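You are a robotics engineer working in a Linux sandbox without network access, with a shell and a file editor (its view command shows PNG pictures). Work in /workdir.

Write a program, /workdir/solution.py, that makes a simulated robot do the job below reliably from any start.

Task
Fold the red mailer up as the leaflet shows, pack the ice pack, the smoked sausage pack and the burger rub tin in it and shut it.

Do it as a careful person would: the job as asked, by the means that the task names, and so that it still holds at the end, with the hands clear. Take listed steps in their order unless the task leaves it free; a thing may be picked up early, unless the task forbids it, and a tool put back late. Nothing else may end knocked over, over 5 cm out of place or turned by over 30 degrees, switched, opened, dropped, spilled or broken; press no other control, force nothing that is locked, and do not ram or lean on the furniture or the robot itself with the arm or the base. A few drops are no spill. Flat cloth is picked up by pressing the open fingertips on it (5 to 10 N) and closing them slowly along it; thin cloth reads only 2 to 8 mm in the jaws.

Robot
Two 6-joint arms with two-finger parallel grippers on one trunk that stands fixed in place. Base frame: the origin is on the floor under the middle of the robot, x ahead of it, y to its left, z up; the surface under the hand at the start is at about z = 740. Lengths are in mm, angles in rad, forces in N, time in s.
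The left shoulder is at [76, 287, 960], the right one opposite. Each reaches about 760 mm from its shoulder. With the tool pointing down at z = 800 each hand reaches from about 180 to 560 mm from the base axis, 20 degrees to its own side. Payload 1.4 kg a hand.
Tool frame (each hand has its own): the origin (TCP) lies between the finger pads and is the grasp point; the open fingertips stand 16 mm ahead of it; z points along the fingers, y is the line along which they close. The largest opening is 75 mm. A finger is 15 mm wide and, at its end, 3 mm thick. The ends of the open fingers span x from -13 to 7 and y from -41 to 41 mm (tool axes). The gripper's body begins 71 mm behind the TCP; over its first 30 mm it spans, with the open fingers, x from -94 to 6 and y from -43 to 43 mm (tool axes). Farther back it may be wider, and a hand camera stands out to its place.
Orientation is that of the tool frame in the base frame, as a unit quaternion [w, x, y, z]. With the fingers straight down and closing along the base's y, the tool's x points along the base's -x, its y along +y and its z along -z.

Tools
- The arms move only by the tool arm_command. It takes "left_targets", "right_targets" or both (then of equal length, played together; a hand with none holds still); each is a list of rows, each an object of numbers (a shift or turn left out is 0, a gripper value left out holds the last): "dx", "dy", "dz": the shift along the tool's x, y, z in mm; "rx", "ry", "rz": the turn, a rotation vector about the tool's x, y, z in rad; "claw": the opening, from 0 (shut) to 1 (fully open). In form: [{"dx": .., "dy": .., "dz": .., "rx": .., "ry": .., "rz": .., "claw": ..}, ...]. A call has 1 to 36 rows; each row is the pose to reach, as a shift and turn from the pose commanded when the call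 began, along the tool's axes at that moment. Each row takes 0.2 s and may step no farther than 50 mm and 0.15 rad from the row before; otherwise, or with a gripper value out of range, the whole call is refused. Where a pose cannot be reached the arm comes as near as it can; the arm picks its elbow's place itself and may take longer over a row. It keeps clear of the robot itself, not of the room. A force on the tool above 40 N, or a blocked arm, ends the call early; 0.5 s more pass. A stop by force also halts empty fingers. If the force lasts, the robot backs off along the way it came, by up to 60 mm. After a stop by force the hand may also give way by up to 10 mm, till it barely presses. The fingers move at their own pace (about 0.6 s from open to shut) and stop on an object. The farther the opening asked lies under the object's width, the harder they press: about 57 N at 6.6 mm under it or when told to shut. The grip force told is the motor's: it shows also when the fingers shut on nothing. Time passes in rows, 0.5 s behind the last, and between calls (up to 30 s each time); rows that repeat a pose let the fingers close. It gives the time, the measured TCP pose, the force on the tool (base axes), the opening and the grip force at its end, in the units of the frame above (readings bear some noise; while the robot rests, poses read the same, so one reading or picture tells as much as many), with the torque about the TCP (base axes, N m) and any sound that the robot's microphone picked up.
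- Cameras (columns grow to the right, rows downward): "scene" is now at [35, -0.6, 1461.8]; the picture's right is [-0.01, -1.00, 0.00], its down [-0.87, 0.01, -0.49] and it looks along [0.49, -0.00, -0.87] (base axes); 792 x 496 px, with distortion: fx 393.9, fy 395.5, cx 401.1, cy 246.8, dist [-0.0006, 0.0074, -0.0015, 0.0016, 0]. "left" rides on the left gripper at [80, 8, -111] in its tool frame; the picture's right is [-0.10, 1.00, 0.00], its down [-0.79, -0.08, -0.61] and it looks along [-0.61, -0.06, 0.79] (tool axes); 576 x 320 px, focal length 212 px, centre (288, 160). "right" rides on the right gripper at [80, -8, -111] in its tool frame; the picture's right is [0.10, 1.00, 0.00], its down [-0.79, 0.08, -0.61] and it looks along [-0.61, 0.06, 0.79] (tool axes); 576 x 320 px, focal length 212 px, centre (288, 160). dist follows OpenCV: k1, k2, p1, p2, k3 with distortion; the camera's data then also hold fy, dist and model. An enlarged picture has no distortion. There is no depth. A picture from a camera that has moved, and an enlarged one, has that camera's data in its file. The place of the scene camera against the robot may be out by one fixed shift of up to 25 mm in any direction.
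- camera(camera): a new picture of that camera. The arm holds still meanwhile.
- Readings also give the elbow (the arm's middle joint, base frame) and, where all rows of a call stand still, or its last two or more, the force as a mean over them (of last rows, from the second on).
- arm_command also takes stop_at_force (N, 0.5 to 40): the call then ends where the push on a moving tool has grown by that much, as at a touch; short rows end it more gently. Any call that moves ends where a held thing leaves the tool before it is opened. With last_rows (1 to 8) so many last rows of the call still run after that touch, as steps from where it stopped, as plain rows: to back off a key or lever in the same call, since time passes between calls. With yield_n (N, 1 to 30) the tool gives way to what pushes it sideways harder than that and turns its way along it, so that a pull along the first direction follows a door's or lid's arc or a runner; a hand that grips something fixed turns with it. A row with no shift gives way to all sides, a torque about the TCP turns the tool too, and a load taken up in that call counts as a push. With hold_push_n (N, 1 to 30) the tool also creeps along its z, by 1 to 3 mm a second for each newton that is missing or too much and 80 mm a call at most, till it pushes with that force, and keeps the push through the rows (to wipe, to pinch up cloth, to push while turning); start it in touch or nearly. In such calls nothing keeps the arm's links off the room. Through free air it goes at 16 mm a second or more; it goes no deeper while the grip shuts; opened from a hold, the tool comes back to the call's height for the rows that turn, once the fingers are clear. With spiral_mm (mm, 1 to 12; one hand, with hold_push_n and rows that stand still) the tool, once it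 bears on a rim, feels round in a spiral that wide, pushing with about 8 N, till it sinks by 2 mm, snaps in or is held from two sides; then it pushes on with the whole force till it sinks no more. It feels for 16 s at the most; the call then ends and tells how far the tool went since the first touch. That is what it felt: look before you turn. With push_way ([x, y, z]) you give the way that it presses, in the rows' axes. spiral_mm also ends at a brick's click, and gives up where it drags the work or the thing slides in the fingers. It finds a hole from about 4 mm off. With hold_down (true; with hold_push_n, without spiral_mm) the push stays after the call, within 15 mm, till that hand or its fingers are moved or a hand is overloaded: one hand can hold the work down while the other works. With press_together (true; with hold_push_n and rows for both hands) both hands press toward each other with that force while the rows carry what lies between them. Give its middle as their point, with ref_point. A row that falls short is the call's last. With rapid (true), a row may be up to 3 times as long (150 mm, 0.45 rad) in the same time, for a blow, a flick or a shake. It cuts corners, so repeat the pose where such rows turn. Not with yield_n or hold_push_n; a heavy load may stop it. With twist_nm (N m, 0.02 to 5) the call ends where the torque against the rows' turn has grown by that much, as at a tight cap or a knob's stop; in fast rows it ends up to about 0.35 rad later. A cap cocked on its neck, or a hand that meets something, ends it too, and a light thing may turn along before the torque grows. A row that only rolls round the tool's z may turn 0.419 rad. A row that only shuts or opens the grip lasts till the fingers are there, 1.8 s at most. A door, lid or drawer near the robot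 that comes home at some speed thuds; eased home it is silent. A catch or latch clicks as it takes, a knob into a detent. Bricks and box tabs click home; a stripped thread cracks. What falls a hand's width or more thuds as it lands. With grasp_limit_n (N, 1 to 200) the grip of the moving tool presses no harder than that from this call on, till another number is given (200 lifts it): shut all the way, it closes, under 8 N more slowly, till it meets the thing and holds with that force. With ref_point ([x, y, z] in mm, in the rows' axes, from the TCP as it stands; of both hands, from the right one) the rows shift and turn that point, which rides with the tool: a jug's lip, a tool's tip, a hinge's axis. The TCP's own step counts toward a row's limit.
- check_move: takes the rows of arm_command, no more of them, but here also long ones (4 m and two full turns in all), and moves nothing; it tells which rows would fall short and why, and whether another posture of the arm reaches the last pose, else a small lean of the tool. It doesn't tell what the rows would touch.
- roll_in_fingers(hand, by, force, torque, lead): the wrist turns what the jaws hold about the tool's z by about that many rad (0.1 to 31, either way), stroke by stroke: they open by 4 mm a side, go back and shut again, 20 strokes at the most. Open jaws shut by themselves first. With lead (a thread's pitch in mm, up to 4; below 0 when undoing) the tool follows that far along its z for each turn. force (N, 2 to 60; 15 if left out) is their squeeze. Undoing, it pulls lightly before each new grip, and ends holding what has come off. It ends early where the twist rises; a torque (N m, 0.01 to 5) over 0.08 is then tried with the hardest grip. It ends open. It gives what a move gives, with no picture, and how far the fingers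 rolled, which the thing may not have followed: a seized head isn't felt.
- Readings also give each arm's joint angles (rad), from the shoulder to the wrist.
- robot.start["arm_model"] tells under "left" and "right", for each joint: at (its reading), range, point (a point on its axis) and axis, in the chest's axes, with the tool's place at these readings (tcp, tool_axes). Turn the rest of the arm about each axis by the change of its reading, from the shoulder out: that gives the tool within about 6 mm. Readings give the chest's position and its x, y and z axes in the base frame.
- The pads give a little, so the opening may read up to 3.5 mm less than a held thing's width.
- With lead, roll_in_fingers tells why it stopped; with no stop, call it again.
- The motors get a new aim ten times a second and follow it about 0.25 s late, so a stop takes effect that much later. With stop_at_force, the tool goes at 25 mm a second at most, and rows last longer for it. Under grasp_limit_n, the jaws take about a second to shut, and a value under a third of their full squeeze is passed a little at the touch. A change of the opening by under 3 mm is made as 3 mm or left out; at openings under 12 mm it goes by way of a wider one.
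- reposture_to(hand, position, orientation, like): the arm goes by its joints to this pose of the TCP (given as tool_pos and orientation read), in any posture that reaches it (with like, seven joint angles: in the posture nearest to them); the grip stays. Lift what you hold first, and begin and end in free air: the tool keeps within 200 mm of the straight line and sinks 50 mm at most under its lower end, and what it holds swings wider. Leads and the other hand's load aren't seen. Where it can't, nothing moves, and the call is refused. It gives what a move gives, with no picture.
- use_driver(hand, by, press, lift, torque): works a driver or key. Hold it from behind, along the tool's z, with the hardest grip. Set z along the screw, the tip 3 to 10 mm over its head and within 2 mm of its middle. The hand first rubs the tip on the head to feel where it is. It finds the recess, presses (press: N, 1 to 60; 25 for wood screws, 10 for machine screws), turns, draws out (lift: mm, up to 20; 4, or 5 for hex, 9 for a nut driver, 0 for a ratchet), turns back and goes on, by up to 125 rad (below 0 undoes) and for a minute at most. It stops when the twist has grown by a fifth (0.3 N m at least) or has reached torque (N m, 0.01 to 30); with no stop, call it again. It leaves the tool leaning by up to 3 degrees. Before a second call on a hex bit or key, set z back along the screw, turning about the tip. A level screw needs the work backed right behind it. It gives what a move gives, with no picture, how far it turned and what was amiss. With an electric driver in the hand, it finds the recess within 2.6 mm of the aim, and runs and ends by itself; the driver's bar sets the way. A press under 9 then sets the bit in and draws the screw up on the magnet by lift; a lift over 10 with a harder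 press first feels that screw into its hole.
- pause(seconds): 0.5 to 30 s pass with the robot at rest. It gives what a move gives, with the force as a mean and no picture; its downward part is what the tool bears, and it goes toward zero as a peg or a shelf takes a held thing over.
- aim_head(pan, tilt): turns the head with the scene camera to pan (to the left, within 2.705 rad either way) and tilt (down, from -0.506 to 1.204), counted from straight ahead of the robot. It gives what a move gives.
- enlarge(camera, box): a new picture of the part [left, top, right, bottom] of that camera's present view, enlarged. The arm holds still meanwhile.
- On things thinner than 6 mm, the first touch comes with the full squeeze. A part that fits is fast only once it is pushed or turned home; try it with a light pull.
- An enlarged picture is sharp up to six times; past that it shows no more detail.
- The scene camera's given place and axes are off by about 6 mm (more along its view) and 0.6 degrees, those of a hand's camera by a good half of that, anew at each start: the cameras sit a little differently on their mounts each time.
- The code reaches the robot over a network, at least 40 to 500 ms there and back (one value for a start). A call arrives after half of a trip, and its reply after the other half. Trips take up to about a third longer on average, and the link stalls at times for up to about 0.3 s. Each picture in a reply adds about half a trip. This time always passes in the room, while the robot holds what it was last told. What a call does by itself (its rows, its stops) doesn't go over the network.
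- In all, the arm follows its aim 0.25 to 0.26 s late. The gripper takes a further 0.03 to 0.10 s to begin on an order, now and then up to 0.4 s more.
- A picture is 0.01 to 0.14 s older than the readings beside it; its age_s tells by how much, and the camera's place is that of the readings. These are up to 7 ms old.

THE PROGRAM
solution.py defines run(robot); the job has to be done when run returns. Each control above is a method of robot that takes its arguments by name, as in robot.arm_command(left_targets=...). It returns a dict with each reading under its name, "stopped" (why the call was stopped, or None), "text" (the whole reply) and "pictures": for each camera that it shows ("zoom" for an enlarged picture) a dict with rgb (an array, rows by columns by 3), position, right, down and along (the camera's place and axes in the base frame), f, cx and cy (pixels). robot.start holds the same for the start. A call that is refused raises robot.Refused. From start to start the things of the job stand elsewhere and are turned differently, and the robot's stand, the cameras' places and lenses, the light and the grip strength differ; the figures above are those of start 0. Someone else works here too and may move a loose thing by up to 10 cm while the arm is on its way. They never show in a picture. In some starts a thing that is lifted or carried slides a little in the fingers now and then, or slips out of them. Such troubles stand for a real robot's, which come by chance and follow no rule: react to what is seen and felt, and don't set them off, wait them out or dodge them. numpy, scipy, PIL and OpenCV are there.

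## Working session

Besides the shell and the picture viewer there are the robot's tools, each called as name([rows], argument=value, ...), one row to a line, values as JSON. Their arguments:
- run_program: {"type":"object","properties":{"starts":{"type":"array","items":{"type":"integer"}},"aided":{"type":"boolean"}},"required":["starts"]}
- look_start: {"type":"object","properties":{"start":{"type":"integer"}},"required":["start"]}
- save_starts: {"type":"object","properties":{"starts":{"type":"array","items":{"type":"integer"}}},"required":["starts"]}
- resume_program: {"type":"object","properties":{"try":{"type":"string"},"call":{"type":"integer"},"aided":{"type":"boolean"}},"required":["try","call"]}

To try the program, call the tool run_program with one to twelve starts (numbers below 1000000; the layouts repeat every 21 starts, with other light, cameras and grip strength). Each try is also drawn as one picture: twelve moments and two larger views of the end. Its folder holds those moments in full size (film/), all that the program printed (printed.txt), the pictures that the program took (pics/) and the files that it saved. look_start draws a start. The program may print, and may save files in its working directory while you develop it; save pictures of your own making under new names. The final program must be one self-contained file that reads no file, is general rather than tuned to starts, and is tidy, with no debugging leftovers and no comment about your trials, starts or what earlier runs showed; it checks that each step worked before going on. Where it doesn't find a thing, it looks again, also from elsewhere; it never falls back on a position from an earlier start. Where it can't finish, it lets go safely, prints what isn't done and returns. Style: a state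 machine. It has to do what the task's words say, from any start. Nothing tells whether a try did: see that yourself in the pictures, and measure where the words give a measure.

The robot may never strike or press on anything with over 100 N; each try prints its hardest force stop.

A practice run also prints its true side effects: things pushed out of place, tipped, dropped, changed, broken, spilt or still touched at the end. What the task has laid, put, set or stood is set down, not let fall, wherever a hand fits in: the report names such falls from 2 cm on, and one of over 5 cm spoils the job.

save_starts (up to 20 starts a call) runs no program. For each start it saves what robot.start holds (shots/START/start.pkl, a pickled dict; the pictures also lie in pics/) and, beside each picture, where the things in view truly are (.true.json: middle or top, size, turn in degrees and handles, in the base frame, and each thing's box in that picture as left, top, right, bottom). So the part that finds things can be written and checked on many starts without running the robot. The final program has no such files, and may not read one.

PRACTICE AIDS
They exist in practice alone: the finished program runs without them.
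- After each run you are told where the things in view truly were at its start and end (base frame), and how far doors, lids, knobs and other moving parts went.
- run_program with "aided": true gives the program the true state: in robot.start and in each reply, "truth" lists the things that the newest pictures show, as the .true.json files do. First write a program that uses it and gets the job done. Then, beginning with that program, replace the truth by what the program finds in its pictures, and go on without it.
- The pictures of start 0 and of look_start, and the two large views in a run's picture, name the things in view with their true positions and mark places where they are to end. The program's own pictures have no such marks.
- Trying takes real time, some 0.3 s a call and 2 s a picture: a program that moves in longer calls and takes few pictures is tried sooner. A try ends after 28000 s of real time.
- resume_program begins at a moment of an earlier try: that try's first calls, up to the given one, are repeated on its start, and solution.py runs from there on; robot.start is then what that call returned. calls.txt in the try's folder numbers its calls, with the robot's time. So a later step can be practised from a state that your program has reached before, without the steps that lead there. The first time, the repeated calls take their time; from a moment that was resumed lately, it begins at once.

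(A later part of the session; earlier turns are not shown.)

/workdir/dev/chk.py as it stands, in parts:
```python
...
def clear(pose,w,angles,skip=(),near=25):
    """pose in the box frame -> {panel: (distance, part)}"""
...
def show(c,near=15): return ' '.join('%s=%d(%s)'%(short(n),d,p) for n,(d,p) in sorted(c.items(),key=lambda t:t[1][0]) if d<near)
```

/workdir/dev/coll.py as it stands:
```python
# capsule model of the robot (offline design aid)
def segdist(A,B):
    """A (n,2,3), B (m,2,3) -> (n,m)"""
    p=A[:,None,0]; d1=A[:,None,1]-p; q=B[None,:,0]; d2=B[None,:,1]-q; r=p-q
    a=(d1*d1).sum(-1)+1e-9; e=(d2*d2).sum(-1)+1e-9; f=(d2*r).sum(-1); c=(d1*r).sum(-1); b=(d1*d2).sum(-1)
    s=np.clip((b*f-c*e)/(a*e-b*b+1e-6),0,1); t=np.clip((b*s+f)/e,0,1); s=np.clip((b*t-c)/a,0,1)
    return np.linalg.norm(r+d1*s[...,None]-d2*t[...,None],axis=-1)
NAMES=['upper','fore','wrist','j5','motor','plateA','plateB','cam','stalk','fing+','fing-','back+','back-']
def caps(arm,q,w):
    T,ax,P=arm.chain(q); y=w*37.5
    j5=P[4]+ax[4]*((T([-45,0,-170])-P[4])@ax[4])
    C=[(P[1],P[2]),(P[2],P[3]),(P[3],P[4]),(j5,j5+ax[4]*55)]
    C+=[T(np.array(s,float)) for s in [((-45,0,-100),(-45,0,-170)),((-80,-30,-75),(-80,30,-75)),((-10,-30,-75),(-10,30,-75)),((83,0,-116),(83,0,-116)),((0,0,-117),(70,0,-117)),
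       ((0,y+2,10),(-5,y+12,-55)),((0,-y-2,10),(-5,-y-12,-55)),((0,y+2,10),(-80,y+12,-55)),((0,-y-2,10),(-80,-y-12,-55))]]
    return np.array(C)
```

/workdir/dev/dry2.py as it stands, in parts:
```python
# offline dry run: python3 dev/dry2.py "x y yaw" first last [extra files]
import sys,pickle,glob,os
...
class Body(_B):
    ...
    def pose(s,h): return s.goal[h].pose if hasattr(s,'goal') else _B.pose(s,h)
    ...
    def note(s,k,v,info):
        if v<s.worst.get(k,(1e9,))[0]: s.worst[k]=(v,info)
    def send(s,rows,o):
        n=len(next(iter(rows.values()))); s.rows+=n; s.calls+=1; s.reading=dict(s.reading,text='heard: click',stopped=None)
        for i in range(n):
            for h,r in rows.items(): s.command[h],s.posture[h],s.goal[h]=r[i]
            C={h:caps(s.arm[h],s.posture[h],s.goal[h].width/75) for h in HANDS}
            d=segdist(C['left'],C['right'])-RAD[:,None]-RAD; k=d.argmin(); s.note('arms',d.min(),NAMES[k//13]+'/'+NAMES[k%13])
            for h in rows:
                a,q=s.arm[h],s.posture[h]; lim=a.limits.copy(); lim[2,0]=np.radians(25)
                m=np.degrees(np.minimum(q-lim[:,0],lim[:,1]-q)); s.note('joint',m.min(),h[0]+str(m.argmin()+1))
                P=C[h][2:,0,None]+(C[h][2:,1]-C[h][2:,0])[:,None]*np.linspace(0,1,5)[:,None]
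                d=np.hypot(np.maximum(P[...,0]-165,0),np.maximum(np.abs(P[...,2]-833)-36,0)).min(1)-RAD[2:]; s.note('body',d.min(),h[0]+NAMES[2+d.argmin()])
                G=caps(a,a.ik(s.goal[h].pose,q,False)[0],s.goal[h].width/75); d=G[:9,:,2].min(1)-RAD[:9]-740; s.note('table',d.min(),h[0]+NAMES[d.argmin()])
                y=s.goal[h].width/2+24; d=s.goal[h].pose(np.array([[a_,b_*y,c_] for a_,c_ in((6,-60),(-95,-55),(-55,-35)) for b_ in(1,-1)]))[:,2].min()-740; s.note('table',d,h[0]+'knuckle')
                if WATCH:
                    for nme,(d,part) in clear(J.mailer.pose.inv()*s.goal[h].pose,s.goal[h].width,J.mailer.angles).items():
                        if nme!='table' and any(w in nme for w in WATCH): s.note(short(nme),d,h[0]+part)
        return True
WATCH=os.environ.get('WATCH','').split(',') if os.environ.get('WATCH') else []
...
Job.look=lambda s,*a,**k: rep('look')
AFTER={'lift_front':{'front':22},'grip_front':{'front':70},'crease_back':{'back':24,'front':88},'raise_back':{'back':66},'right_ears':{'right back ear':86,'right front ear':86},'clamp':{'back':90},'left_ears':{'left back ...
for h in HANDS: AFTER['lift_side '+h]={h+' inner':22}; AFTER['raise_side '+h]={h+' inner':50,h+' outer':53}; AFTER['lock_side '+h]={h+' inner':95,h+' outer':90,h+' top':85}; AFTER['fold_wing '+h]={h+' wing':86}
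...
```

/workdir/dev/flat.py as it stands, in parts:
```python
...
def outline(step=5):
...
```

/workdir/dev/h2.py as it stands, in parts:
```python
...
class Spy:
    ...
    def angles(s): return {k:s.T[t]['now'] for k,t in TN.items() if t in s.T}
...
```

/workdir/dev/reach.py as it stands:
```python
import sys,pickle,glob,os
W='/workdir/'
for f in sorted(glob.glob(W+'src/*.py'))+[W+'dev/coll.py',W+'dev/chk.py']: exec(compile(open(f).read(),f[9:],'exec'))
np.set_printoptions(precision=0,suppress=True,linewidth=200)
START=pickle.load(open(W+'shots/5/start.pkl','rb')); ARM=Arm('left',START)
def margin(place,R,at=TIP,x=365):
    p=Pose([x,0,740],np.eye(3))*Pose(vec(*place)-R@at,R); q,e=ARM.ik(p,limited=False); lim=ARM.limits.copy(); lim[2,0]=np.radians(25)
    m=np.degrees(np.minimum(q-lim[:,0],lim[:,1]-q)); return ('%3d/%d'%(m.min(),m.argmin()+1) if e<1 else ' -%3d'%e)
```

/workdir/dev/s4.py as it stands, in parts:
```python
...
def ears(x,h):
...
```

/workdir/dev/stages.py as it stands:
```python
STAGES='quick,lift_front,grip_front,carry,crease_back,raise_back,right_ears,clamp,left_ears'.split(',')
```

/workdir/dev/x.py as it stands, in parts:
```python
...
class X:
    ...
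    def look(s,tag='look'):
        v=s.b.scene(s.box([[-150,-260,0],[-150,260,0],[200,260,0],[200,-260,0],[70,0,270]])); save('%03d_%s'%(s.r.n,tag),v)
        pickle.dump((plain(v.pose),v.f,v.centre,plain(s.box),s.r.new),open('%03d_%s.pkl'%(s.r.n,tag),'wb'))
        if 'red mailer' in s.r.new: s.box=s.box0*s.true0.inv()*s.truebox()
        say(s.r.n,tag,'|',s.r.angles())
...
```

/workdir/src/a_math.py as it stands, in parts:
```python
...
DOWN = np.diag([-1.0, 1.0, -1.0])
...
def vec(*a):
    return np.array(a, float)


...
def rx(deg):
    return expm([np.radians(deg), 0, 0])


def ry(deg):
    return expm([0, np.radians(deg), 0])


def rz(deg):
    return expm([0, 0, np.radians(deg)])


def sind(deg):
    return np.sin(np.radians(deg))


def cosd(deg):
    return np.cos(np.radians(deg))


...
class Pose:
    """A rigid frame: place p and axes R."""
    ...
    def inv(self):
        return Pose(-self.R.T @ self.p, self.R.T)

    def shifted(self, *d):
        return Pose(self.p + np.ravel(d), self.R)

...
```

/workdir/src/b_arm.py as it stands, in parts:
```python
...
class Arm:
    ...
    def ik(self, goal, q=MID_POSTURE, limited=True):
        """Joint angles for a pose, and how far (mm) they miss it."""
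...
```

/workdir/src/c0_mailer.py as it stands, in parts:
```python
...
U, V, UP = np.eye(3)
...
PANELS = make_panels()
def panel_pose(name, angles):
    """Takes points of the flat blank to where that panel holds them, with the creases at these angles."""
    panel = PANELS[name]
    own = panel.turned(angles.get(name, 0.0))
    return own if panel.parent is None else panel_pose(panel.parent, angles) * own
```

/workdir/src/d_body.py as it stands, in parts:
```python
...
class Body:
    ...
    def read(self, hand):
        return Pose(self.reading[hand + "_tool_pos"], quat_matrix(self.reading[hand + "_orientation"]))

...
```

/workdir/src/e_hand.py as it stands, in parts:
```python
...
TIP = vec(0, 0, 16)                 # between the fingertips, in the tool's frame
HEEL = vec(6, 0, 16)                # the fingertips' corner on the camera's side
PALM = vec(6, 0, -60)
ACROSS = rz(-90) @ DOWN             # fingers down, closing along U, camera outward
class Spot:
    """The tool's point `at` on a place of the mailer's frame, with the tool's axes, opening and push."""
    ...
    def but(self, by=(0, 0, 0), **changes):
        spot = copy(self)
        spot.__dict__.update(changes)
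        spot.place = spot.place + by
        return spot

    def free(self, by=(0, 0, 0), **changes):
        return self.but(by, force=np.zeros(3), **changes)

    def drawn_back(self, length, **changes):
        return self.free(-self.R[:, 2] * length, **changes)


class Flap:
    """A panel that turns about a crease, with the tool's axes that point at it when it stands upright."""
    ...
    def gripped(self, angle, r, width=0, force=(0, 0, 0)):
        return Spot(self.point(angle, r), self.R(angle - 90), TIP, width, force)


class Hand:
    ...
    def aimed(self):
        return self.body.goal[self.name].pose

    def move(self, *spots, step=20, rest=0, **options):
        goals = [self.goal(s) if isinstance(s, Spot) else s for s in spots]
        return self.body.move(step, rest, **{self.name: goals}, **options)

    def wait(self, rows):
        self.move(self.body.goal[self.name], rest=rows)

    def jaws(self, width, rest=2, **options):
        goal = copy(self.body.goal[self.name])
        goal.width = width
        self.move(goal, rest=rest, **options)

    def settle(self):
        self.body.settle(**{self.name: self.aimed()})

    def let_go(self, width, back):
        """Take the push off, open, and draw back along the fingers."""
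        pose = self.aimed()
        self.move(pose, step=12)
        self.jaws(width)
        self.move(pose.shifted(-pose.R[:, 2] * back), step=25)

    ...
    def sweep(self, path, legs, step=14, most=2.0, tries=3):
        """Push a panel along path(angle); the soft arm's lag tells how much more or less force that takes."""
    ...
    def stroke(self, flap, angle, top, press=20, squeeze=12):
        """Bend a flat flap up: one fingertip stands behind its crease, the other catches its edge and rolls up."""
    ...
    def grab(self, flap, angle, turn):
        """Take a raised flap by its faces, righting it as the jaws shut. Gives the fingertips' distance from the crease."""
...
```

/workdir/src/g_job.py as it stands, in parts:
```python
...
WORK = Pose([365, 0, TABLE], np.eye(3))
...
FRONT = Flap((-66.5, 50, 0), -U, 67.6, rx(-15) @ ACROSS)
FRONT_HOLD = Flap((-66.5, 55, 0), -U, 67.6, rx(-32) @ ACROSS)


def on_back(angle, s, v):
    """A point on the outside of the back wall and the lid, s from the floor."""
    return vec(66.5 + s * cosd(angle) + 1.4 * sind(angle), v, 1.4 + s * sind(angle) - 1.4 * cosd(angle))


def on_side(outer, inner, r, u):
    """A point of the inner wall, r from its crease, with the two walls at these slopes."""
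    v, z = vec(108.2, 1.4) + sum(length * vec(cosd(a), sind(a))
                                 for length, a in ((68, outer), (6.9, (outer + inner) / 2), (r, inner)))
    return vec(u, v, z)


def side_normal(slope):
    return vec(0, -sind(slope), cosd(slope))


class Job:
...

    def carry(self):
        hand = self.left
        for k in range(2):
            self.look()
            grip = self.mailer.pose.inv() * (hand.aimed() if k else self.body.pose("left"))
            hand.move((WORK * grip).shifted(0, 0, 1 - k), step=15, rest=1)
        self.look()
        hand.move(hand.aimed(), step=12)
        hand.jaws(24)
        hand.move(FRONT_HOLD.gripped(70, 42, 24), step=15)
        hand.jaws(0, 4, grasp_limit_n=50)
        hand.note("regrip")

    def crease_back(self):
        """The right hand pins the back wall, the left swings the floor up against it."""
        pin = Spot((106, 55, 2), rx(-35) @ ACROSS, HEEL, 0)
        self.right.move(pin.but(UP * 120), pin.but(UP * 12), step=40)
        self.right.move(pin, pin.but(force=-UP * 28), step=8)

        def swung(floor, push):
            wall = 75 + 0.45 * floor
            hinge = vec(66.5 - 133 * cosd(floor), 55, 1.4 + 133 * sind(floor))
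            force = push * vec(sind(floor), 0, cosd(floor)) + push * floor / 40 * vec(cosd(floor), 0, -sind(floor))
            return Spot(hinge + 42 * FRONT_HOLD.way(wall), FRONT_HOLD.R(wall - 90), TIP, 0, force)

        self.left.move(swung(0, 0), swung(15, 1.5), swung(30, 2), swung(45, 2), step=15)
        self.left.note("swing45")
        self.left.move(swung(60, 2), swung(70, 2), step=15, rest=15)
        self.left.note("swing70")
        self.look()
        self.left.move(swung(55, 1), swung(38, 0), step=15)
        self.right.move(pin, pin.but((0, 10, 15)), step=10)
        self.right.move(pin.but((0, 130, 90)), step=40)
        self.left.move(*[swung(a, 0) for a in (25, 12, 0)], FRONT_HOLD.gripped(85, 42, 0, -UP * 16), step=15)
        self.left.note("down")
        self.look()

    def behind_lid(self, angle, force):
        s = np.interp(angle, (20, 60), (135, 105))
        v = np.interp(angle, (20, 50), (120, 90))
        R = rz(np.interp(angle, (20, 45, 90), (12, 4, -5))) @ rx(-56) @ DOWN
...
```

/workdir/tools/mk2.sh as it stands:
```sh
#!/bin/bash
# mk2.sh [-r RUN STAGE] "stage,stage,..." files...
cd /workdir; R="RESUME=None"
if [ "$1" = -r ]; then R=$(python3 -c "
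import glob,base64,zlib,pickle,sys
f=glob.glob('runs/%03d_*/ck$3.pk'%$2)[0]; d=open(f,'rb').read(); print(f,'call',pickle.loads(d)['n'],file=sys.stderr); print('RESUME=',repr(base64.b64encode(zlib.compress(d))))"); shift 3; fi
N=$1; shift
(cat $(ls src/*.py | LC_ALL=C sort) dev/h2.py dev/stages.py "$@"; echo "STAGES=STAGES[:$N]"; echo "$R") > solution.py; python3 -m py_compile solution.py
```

View /tmp/a.png

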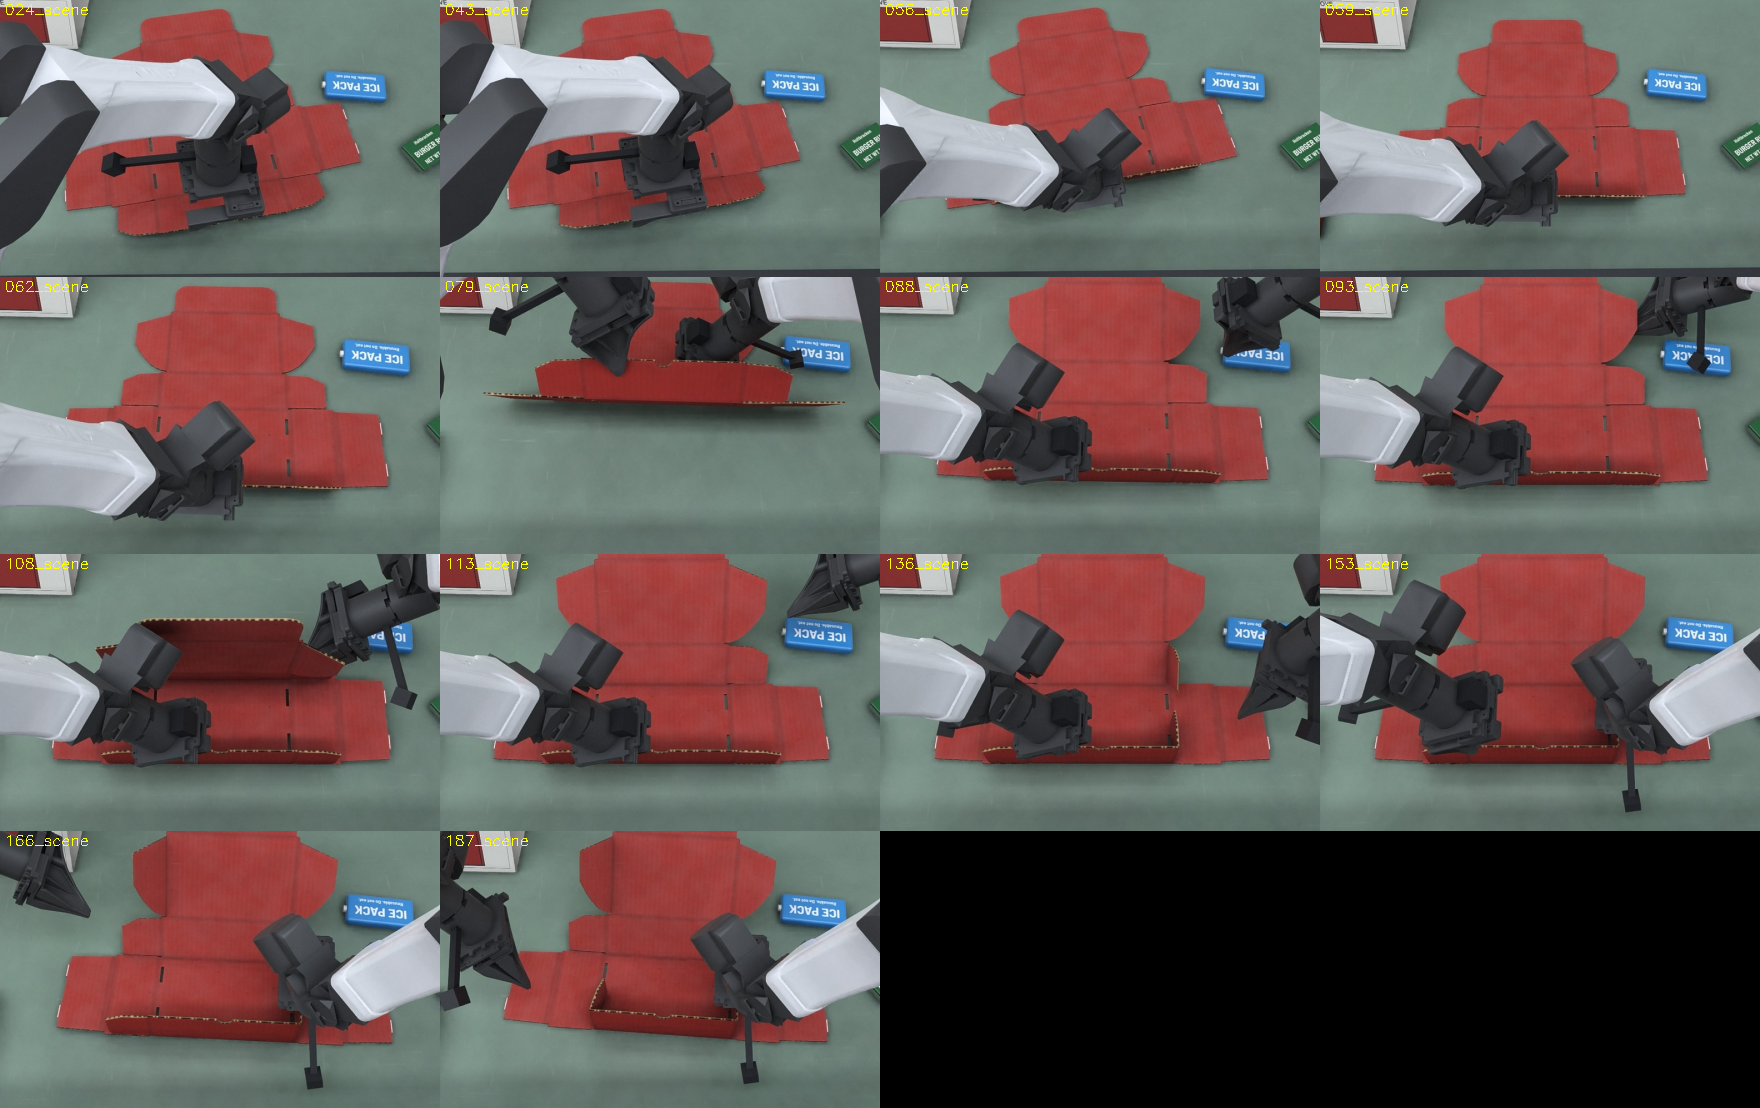

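```bash
cd /workdir
cat >> dev/chk.py <<'EOF'
def arm_cloud(arm,q):
    C=caps(arm,q,0)[1:4]; return np.vstack([a+(b-a)*np.linspace(0,1,12)[:,None] for a,b in C]),np.repeat([45,45,40],12)
def arm_clear(arm,q,box,angles,names=('lid','tuck','left wing','right wing')):
    P,R=arm_cloud(arm,q); W=box.inv()(P); out=1e9
    for n in names:
        L=panel_pose(n,angles).inv()(W); A=PANELS[n].outline[:,:2]; d=np.roll(A,-1,0)-A; r=L[:,None,:2]-A
        t=np.clip((r*d).sum(2)/((d*d).sum(1)+1e-9),0,1); e=np.linalg.norm(r-t[...,None]*d,axis=2).min(1)
        ins=np.array([cv2.pointPolygonTest(A.astype('f4'),(float(a),float(b)),False)>0 for a,b in L[:,:2]])
        out=min(out,(np.hypot(np.where(ins,0,e),L[:,2])-R).min())
    return out
EOF
python3 - <<'EOF'
exec(open('/workdir/dev/reach.py').read())
box=Pose([365,0,740],np.eye(3))
for v,lean in ((55,32),(75,32),(75,42),(85,45)):
    f=Flap((-66.5,v,0),-U,67.6,rx(-lean)@ACROSS); s=f.gripped(88,42); p=Pose(s.place-s.R@s.at,s.R); q,e=ARM.ik(box*p)
    print(v,lean,margin(s.place,s.R),[(a,int(arm_clear(ARM,q,box,{'back':a,'lid':5})),show(clear(p,3,{'back':a,'lid':5},skip=('front',)),8)) for a in (105,113,120,127)])
for a in (45,60,75,92):
    print(a,[margin(on_back(a,212,70),rz(y)@rx(-t)@DOWN) for t in (56,70) for y in (20,10,0,-10,-20)])
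EOF
```

```text
55 32  40/3 [(105, -19, ''), (113, -34, 'tuck=3(motor) lid=7(plate)'), (120, -14, 'tuck=-29(motor) lid=-26(plate) Lwing=2(plate)'), (127, 4, 'lid=-32(plate) tuck=-30(plate) Lwing=-17(plate)')]
75 32  38/3 [(105, -13, ''), (113, -18, 'tuck=4(plate) lid=7(plate)'), (120, -1, 'lid=-24(plate) tuck=-18(plate) Lwing=-12(plate)'), (127, 17, 'tuck=-29(plate) Lwing=-28(plate) lid=-25(fin+)')]
75 42  32/3 [(105, 12, ''), (113, 10, 'tuck=3(plate) lid=7(plate)'), (120, 18, 'lid=-22(plate) tuck=-18(plate) Lwing=-11(plate)'), (127, 36, 'Lwing=-27(plate) tuck=-27(plate) lid=-22(fin+)')]
85 45  29/3 [(105, 31, ''), (113, 28, 'tuck=3(plate) lid=7(plate)'), (120, 32, 'lid=-14(plate) Lwing=-11(plate) tuck=-9(plate)'), (127, 41, 'Lwing=-26(plate) lid=-19(fin+) tuck=-16(fin-)')]
45 [' 40/3', ' 13/3', ' - 25', ' - 66', ' -106', ' 30/5', ' 23/5', ' - 15', ' - 41', ' -106']
60 [' 41/5', ' 36/5', '  4/3', ' - 39', ' - 69', ' 30/5', ' 23/5', ' 18/5', ' - 34', ' - 64']
75 [' 42/5', ' 36/5', ' 30/4', '  1/4', ' - 30', ' 31/5', ' 23/5', ' 19/5', '  2/4', ' - 41']
92 [' 43/5', ' 37/5', ' 33/5', ' 21/4', ' -1/4', ' 32/5', ' 24/5', ' 19/5', ' 18/5', '-12/4']
```

```bash
cd /workdir; python3 - <<'EOF'
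s=open('src/g_job.py').read()
i=s.index('    def carry(self):')
s=s[:i]+'''    def carry(self):
        hand = self.left
        for k in range(2):
            self.look()
            grip = self.mailer.pose.inv() * (hand.aimed() if k else self.body.pose("left"))
            hand.move((WORK * grip).shifted(0, 0, 1 - k), step=15, rest=1)
        self.look()

    def regrip_front(self, flap, angle):
        hand = self.left
        hand.move(hand.aimed(), step=12)
        hand.jaws(24)
        hand.move(flap.gripped(angle, 42, 24), step=15)
        hand.jaws(0, 4, grasp_limit_n=200)
        hand.note("regrip")

    def crease_back(self):
        """The right hand pins the back wall, the left swings the floor up against it."""
        self.regrip_front(FRONT_SWING, 70)
        pin = Spot((108, 55, 2), rx(-32) @ ACROSS, HEEL, 0)
        self.right.move(pin.but(UP * 120), pin.but(UP * 12), step=40)
        self.right.move(pin, pin.but(force=-UP * 28), step=8)

        def swung(floor, push):
            wall = 72 + 0.5 * floor
            hinge = vec(66.5 - 133 * cosd(floor), 55, 1.4 + 133 * sind(floor))
            force = push * vec(sind(floor), 0, cosd(floor)) + push * floor / 50 * vec(cosd(floor), 0, -sind(floor))
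            return Spot(hinge + 42 * FRONT_SWING.way(wall), FRONT_SWING.R(wall - 90), TIP, 0, force)

        self.left.move(swung(0, 0), swung(15, 1.5), swung(30, 2), swung(45, 2.5), swung(60, 3), swung(72, 3), step=15, rest=15)
        self.left.note("swung")
        self.left.move(swung(55, 1), swung(38, 0), step=15)
        self.right.move(pin, pin.but((0, 10, 15)), step=10)
        self.right.move(pin.but((0, 130, 110)), step=40)
        self.left.move(*[swung(a, 0) for a in (25, 12, 0)], step=15)
        self.look()
        self.regrip_front(FRONT_HOLD, 66)
        self.left.move(FRONT_HOLD.gripped(90, 42, 0, -UP * 4), FRONT_HOLD.gripped(90, 42, 0, -UP * 16), step=12)
        self.left.note("down")
        self.look()

    def fold_ear(self, hand, end, wall):
        """Push an ear of the back wall (end 1) or of the front wall (end -1) far round, so that it stays in."""
        lean = ry(end * (90 - wall))

        def spot(angle, gap=0):
            way, normal = lean @ vec(-end * sind(angle), cosd(angle), 0), lean @ vec(-end * cosd(angle), -sind(angle), 0)
            place = vec(end * 66.5, 105, 0) + lean @ UP * 32 + 42 * way - (gap + (2 if end > 0 else 6)) * normal
            if end > 0:
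                R = rz(0.4 * angle) @ rx(-54) @ DOWN
            else:
                R = rx(-12 - 0.16 * angle) @ rz(50 - 0.4 * angle) @ DOWN
            return Spot(place, R, HEEL if end > 0 else TIP, 0, (0.8 + angle / 110) * normal)

        start = spot(0, 14).free()
        hand.move(start.but((0, 60, 45) if end > 0 else (0, 10, 70)), start, step=40)
        hand.sweep(spot, [[10, 30, 50, 70, 90], [120, 146]], 15)
        hand.wait(12)
        hand.note("ear")
        clear = spot(78, 8).free()
        hand.move(spot(120).but(force=spot(120).force / 2), spot(98).free(), clear, clear.but((0, 60, 55)), step=25)

    def first_ear(self):
        self.fold_ear(self.right, -1, 90)
        self.look()

    def raise_back(self):
        def behind(angle, force):
            s, v = np.interp(angle, (20, 60), (135, 105)), np.interp(angle, (25, 60), (108, 76))
            R = rz(np.interp(angle, (20, 45, 90), (12, 4, -5))) @ rx(-56) @ DOWN
            return Spot(on_back(angle, s, v), R, vec(6 * sind(angle), -3 * cosd(angle), 16), 0,
                        force * vec(-sind(angle), 0, cosd(angle)))

        hand, angle = self.right, self.mailer.angles["back"]
        start = behind(angle, 0).but(-UP * 25)
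        hand.move(start.but((0, 95, 80)), start.but((0, 75, 0)), step=40)
        hand.move(start, step=20)
        hand.note("under")
        hand.sweep(lambda a: behind(a, 1.5 + a / 40), [[angle + 5, 45, 60], [75, 90], [100, 108]], 18, 1.6, 2)
        hand.wait(15)
        hand.note("swept")
        self.look()
        hand.move(behind(90, 2), behind(70, 0), behind(50, 0).but(V * 15), step=18)
        hand.move(behind(50, 0).but(V * 110), step=30)
        self.look()

    def second_ear(self):
        self.fold_ear(self.right, 1, self.mailer.angles["back"] - 3)
        self.look()

    def clamp(self):
        """The right hand takes over: its palm keeps the front ear down, and its jaws shut on both ears."""
        def behind(angle, force):
            R = rz(np.interp(angle, (40, 90), (24, 0))) @ rx(-56) @ DOWN
            return Spot(on_back(angle, 212, 68), R, HEEL, 0, force * vec(-sind(angle), 0, cosd(angle)))

        spot = Spot((16, 105, 10), ry(-42) @ DOWN, HEEL, 45)
        self.right.move(spot.but((-25, 15, 100)), spot.but((-10, 0, 70)), step=30)
        self.right.settle()
        self.right.move(spot.but(UP * 10), step=15)
        self.right.move(spot.but(width=30), spot.but(width=30, force=-UP * 20, lever=PALM), step=8, rest=1)
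        self.right.note("palm", HEEL)
        self.left.let_go(30, 60)
        self.look()
        angle = self.mailer.angles["back"]
        start = behind(angle - 14, 0)
        self.left.move(Spot((-20, 230, 160), rx(-45) @ rz(-45) @ DOWN, width=0), start.but((0, 130, 25)), step=45)
        self.left.move(start, step=30)
        self.left.note("behind")
        self.left.sweep(lambda a: behind(a, 0.3 + a / 90), [[angle, 80], [97]], 18)
        self.right.jaws(0, 5, grasp_limit_n=200)
        self.right.note("clamped", HEEL)
        self.left.move(behind(82, 0), behind(82, 0).but(V * 130), step=25)
        self.look()

    def left_ears(self):
        self.fold_ear(self.left, 1, 90)
        self.fold_ear(self.left, -1, 90)
        self.look()

    def lift_side(self, hand):
        hand.stroke(INNER_FLAT, 0, 42, 16, 9)
        self.look(hand)

    def raise_side(self, hand):
        angle = hand.angle("top") + hand.angle("inner")
        r = hand.grab(INNER, angle, angle - 48)

        def held(outer, inner, force):
            return Spot(on_side(outer, inner, r, INNER.hinge[0]), INNER.R(inner - 90), TIP, 0, force)

        hand.move(held(0, 80, -UP * 2), held(0, 100, -UP * 2), step=12, rest=10)
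        hand.note("bent")
        hand.sweep(lambda a: held(a, 116, side_normal(a) * (0.3 + a / 40)), [[15, 30, 45], [60, 75], [88]], 12, tries=2)
        hand.wait(15)
        hand.note("swung")
        hand.move(held(75, 105, side_normal(75)), held(52, 105, UP * 0), step=12, rest=1)
        hand.let_go(50, 45)
        self.look(hand)

    def roll_side(self, hand):
        outer = hand.angle("outer")
        inner = outer + hand.angle("top") + hand.angle("inner")

        def pushing(outer, inner, force, gap=0):
            return Spot(on_side(outer, inner, 40, 15) - side_normal(inner) * (2 + gap), STRADDLE, vec(6, -37.5, 16), 75,
                        force * side_normal(inner))

        start = pushing(outer, inner, 0, 12)
        hand.move(start.but((-20, 10, 40)), start, step=25)
        for outer, inner, force in ((75, 130, 1), (85, 150, 2), (88, 170, 3), (88, 190, 3), (88, 210, 3), (88, 225, 3)):
            hand.move(pushing(outer, inner, force), step=10, rest=1)
            hand.note("roll", vec(6, -37.5, 16))
        for width, v, z in ((50, 102, 34), (36, 103, 28), (26, 104.7, 26)):
            hand.move(Spot((22, v, z), STRADDLE, HEEL, width), step=8, rest=2, grasp_limit_n=60)
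            hand.note("squeeze", HEEL)
        for width in (18, 14, 10):
            hand.jaws(width, 3)
            hand.note("squeeze", HEEL)

    def lock_side(self, hand):
        for z, force in ((17, 0), (12, 0), (8, 2), (6, 8), (5, 16), (5, 25)):
            hand.move(Spot((25, 104.7, z), STRADDLE, HEEL, None, -UP * force, PALM), step=8, rest=2)
            hand.note("press", HEEL)
        hand.move(Spot((25, 104.7, 10), STRADDLE, HEEL, None, -UP * 15, PALM), step=8, rest=2)
        self.look()

    def unclamp(self, hand):
        hand.let_go(45, 70)
        hand.move(Spot((-30, 180, 110), ry(-20) @ DOWN), step=30)
        self.look()
'''
s=s.replace('''FRONT_HOLD = Flap((-66.5, 55, 0), -U, 67.6, rx(-32) @ ACROSS)
''','''FRONT_SWING = Flap((-66.5, 55, 0), -U, 67.6, rx(-25) @ ACROSS)
FRONT_HOLD = Flap((-66.5, 76, 0), -U, 67.6, rx(-44) @ ACROSS)
INNER_FLAT = Flap((-12, 183.1, 0), V, 65.7, DOWN)
INNER = Flap((-12, 183.1, 0), V, 65.7, ry(-15) @ DOWN)
STRADDLE = ry(-42) @ DOWN
''')
open('src/g_job.py','w').write(s)
s=open('dev/dry2.py').read()
s=s.replace("'right_ears':{'right back ear':86,'right front ear':86}","'first_ear':{'right front ear':86},'second_ear':{'right back ear':86,'back':55}").replace("'raise_back':{'back':66}","'raise_back':{'back':60}")
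s=s.replace("                if WATCH:\n","                if WATCH:\n                    s.note('armlid',arm_clear(a,q,J.mailer.pose,J.mailer.angles),h[0])\n")
open('dev/dry2.py','w').write(s)
EOF
echo "STAGES='quick,lift_front,grip_front,carry,crease_back,first_ear,raise_back,second_ear,clamp,left_ears,lift_side left,raise_side left,roll_side left,lock_side left,unclamp right,lift_side right,raise_side right,roll_side right,lock_side right'.split(',')" > dev/stages.py
python3 dev/dry2.py "365 0 0" 3 9; WATCH=lid,wing,tuck python3 dev/dry2.py "365 0 0" 9 14
```

```text
box 365 0 0
   look joint=7(l4)
   look joint=7(l4)
3 carry 4
   l regrip joint=7(l4)
   l swung joint=9(r4)
   l regrip joint=10(l3)
   l down joint=15(l3)
4 crease_back 143
5 first_ear 60
6 raise_back 54
7 second_ear 41
   r palm body=13(rcam)
   r clamped body=13(rcam)
   look joint=13(l4)
8 clamp 83
box 365 0 0
   l sweep 90 lag 0.0 f 1.6 joint=8(l4)
   l sweep 90 lag 0.0 f 1.6 armlid=-2(l)!! Lwing=-18(lplate)!!
   l sweep 146 lag -0.0 f 2.1 armlid=-14(l)!! lid=-3(lplate)!! Lwing=-27(lplate)!!
   l ear armlid=-13(l)!! lid=9(lfin+) Lwing=5(lplate)
   look armlid=-14(l)!! lid=-3(lplate)!! Lwing=-26(lplate)!!
9 left_ears 96
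   l shut armlid=9(l) Lwing=0(lfin-)
   l top table=23(lknuckle) armlid=-44(l)!! Lwing=-27(lmotor)!! lid=-37(lmotor)!! tuck=-14(lmotor)!!
   look table=5(lknuckle)!! armlid=-44(l)!! lid=-37(lmotor)!! tuck=-24(lmotor)!! Lwing=-28(lmotor)!!
10 lift_side left 59
   l bent armlid=3(l) Lwing=2(lfin-)
   l sweep 45 lag -0.0 f 1.4 armlid=-2(l)!! lid=2(lfin-) Lwing=2(lfin+) tuck=9(lplate)
   l sweep 75 lag -0.0 f 2.2 armlid=3(l) lid=2(lfin-) tuck=2(lfin+) Lwing=2(lfin+)
   l sweep 88 lag 0.0 f 2.5 armlid=9(l) lid=2(lfin+) tuck=2(lfin+)
   l swung armlid=9(l) lid=2(lfin+) tuck=2(lfin+)
   look armlid=7(l) lid=2(lfin+) tuck=2(lfin+) Lwing=2(lfin-)
11 raise_side left 79
12 roll_side left 53
   l press lid=9(lfin-) Lwing=9(lfin+)
   l press lid=9(lfin-) Lwing=9(lfin+)
   l press lid=9(lfin-) Lwing=9(lfin+)
   l press lid=9(lfin-) Lwing=9(lfin+)
   l press lid=9(lfin-) Lwing=9(lfin+)
   l press body=15(lcam) lid=9(lfin-) Lwing=9(lfin+)
   look body=21(lcam) lid=9(lfin-) Lwing=9(lfin+)
13 lock_side left 26
```

```bash
cd /workdir; python3 - <<'EOF'
s=open('src/g_job.py').read()
i=s.index('    def clamp(self):'); j=s.index('    def lift_side')
s=s[:i]+'''    def change_hands(self):
        hold = FRONT_SWING.gripped(90, 42, 36)
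        self.right.move(hold.drawn_back(90).but(V * 30), hold.drawn_back(45), step=35)
        self.right.move(hold, step=15)
        self.right.jaws(0, 4, grasp_limit_n=200)
        self.right.move(FRONT_SWING.gripped(90, 42, 0, -UP * 16), step=10)
        self.right.note("holds")
        self.left.let_go(30, 70)
        self.left.move(Spot((-20, 230, 130), rx(-45) @ rz(-45) @ DOWN, width=0), step=45)
        self.look()

    def left_ears(self):
        self.fold_ear(self.left, 1, self.mailer.angles["back"] - 3)
        self.fold_ear(self.left, -1, 90)
        self.look()

    def clamp(self):
        """The left hand takes over: its palm keeps the front ear down, and its jaws shut on both ears."""
        def behind(angle, force):
            R = rz(np.interp(angle, (40, 90), (24, 0))) @ rx(-56) @ DOWN
            return Spot(on_back(angle, 212, 68), R, HEEL, 0, force * vec(-sind(angle), 0, cosd(angle)))

        holder, pusher = self.left, self.right
        spot = Spot((18, 105, 10), STRADDLE, HEEL, 45)
        holder.move(spot.but((-20, 25, 110)), spot.but((-10, 0, 70)), step=30)
        holder.settle()
        holder.move(spot.but(UP * 10), step=15)
        holder.move(spot.but(width=30), spot.but(width=30, force=-UP * 20, lever=PALM), step=8, rest=1)
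        holder.note("palm", HEEL)
        pusher.let_go(30, 70)
        self.look()
        angle = self.mailer.angles["back"]
        start = behind(angle - 14, 0)
        pusher.move(Spot((-20, 230, 160), rx(-45) @ rz(-45) @ DOWN, width=0), start.but((0, 130, 25)), step=45)
        pusher.move(start, step=30)
        pusher.note("behind")
        pusher.sweep(lambda a: behind(a, 0.3 + a / 90), [[angle, 80], [97]], 18)
        holder.jaws(0, 5, grasp_limit_n=200)
        holder.note("clamped", HEEL)
        pusher.move(behind(82, 0), behind(82, 0).but(V * 150), step=25)
        pusher.move(Spot((-20, 270, 170), rx(-20) @ DOWN), step=45)
        self.look()

'''+s[j:]
s=s.replace("INNER = Flap((-12, 183.1, 0), V, 65.7, ry(-15) @ DOWN)","INNER = Flap((-14, 183.1, 0), V, 65.7, ry(-27) @ DOWN)")
open('src/g_job.py','w').write(s)
s=open('dev/dry2.py').read()
s=s.replace("'back':55}","'back':57}")
open('dev/dry2.py','w').write(s)
EOF
echo "STAGES='quick,lift_front,grip_front,carry,crease_back,first_ear,raise_back,second_ear,lift_side right,change_hands,left_ears,lift_side left,clamp,raise_side right,roll_side right,lock_side right,unclamp left,raise_side left,roll_side left,lock_side left'.split(',')" > dev/stages.py
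python3 dev/dry2.py "365 0 0" 4 20 | grep -v '^[0-9]' ; WATCH=lid,wing,tuck python3 dev/dry2.py "365 0 0" 7 15 | grep -E 'lid|wing|tuck'
```

```text
box 365 0 0
   l regrip joint=8(l4)
   l swung joint=9(r4)
   l regrip joint=10(l3)
   l down joint=15(l3)
   r top table=23(rknuckle)
   look table=5(rknuckle)!!
   l top table=23(lknuckle)
   look table=5(lknuckle)!!
   l palm body=14(lcam)
   l clamped body=14(lcam)
   look joint=8(r4)
   r press body=15(rcam)
   look body=21(rcam)
   look body=10(lcam)
   l press body=15(lcam)
   look body=21(lcam)
   r top table=23(rknuckle) armlid=9(r)
   look table=5(rknuckle)!! armlid=9(r)
   l top table=23(lknuckle) armlid=0(l)
   look table=5(lknuckle)!! armlid=0(l)
   r sweep 80 lag 0.0 f 1.2 lid=10(rtip-) tuck=-18(rfin+)!!
```

```bash
cd /workdir; tools/mk2.sh -r 44 4 20
```

```text
runs/044_start5/ck4.pk call 70
```

resume_program(try="runs/044_start5", call=70, aided=true)

```text
start 5: the program ran to its end; ended at 496 s after 345 calls; force stops 0; side effects: order box right side is still touched; order box right inner is still touched; order box right dust is still touched; order box left back ear is still touched; order box right roll is still touched; picture: runs/045_start5/film.png
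truly, at the start (base frame, mm): red mailer middle [392.0, 21.0, 741.0], turned -81.0 degrees; ice pack middle [523.0, -243.0, 749.0], turned 84.0 degrees; red mailer inside top [396.0, 22.0, 743.0], turned -81.0 degrees; smoked sausage pack middle [309.0, 390.0, 749.0], turned 0.0 degrees; burger rub tin middle [394.0, -354.0, 749.0], turned -58.0 degrees; red mailer right front ear middle [317.0, -128.0, 741.0], turned to -0.0 degrees (shut 90.0, open 0.0); red mailer right wall top middle [422.0, -156.0, 741.0], turned to 0.0 degrees (shut 90.0, open 0.0); red mailer right inner wall middle [428.0, -192.0, 741.0], turned to 0.0 degrees (shut 90.0, open 0.0); red mailer right outer wall middle [416.0, -119.0, 741.0], turned to 0.0 degrees (shut 90.0, open 0.0); red mailer left front ear middle [272.0, 138.0, 741.0], turned to -0.0 degrees (shut 90.0, open 0.0); red mailer left outer wall middle [369.0, 162.0, 741.0], turned to 0.0 degrees (shut 90.0, open 0.0); red mailer left wall top middle [363.0, 199.0, 741.0], turned to 0.0 degrees (shut 90.0, open 0.0); red mailer right back ear middle [513.0, -96.0, 741.0], turned to 0.0 degrees (shut 90.0, open 0.0); red mailer front wall middle [293.0, 5.0, 741.0], turned to 0.0 degrees (shut 90.0, open 0.0); red mailer left inner wall middle [357.0, 235.0, 741.0], turned to 0.0 degrees (shut 90.0, open 0.0); red mailer left back ear middle [468.0, 171.0, 741.0], turned to 0.0 degrees (shut 90.0, open 0.0)
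truly, at the end (base frame, mm): red mailer middle [374.0, 20.0, 741.0], turned -88.0 degrees; ice pack middle [526.0, -243.0, 749.0], turned 82.0 degrees; red mailer inside top [378.0, 20.0, 743.0], turned -88.0 degrees; smoked sausage pack middle [309.0, 390.0, 749.0], turned 0.0 degrees; burger rub tin middle [394.0, -354.0, 749.0], turned -58.0 degrees; red mailer right back ear middle [417.0, -84.0, 777.0], turned to 89.6 degrees (shut 90.0, open 0.0); red mailer left back ear middle [413.0, 139.0, 776.0], turned to 63.6 degrees (shut 90.0, open 0.0); red mailer right outer wall middle [377.0, -89.0, 776.0], turned to 89.7 degrees (shut 90.0, open 0.0); red mailer right inner wall middle [377.0, -82.0, 777.0], turned to 100.4 degrees (shut 90.0, open 0.0); red mailer right wall top middle [377.0, -85.0, 810.0], turned to 79.8 degrees (shut 90.0, open 0.0); red mailer left outer wall middle [370.0, 162.0, 742.0], turned to 0.0 degrees (shut 90.0, open 0.0); red mailer right front ear middle [340.0, -86.0, 775.0], turned to 89.6 degrees (shut 90.0, open 0.0); red mailer left front ear middle [334.0, 126.0, 775.0], turned to 85.1 degrees (shut 90.0, open 0.0); red mailer left wall top middle [369.0, 200.0, 742.0], turned to -0.2 degrees (shut 90.0, open 0.0); red mailer back wall middle [443.0, 22.0, 776.0], turned to 85.2 degrees (shut 90.0, open 0.0); red mailer left inner wall middle [368.0, 234.0, 754.0], turned to 21.9 degrees (shut 90.0, open 0.0)
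truly, parts that move: red mailer right front ear turns from 90 (shut) to 0 (open) degrees: -0 at the start, -0 to 142.8 on the way, 89.6 at the end; red mailer right wall top turns from 90 (shut) to 0 (open) degrees: 0 at the start, -0.4 to 79.8 on the way, 79.8 at the end; red mailer right inner wall turns from 90 (shut) to 0 (open) degrees: 0 at the start, 0 to 139.5 on the way, 100.4 at the end; red mailer right outer wall turns from 90 (shut) to 0 (open) degrees: 0 at the start, -0.1 to 90.5 on the way, 89.7 at the end; red mailer left front ear turns from 90 (shut) to 0 (open) degrees: -0 at the start, -0 to 153.9 on the way, 85.1 at the end; red mailer left outer wall turns from 90 (shut) to 0 (open) degrees: 0 at the start, -0.2 to 3.2 on the way, 0 at the end; red mailer left wall top turns from 90 (shut) to 0 (open) degrees: 0 at the start, -0.2 to 0.3 on the way, -0.2 at the end; red mailer right back ear turns from 90 (shut) to 0 (open) degrees: 0 at the start, 0 to 140.9 on the way, 89.6 at the end
```

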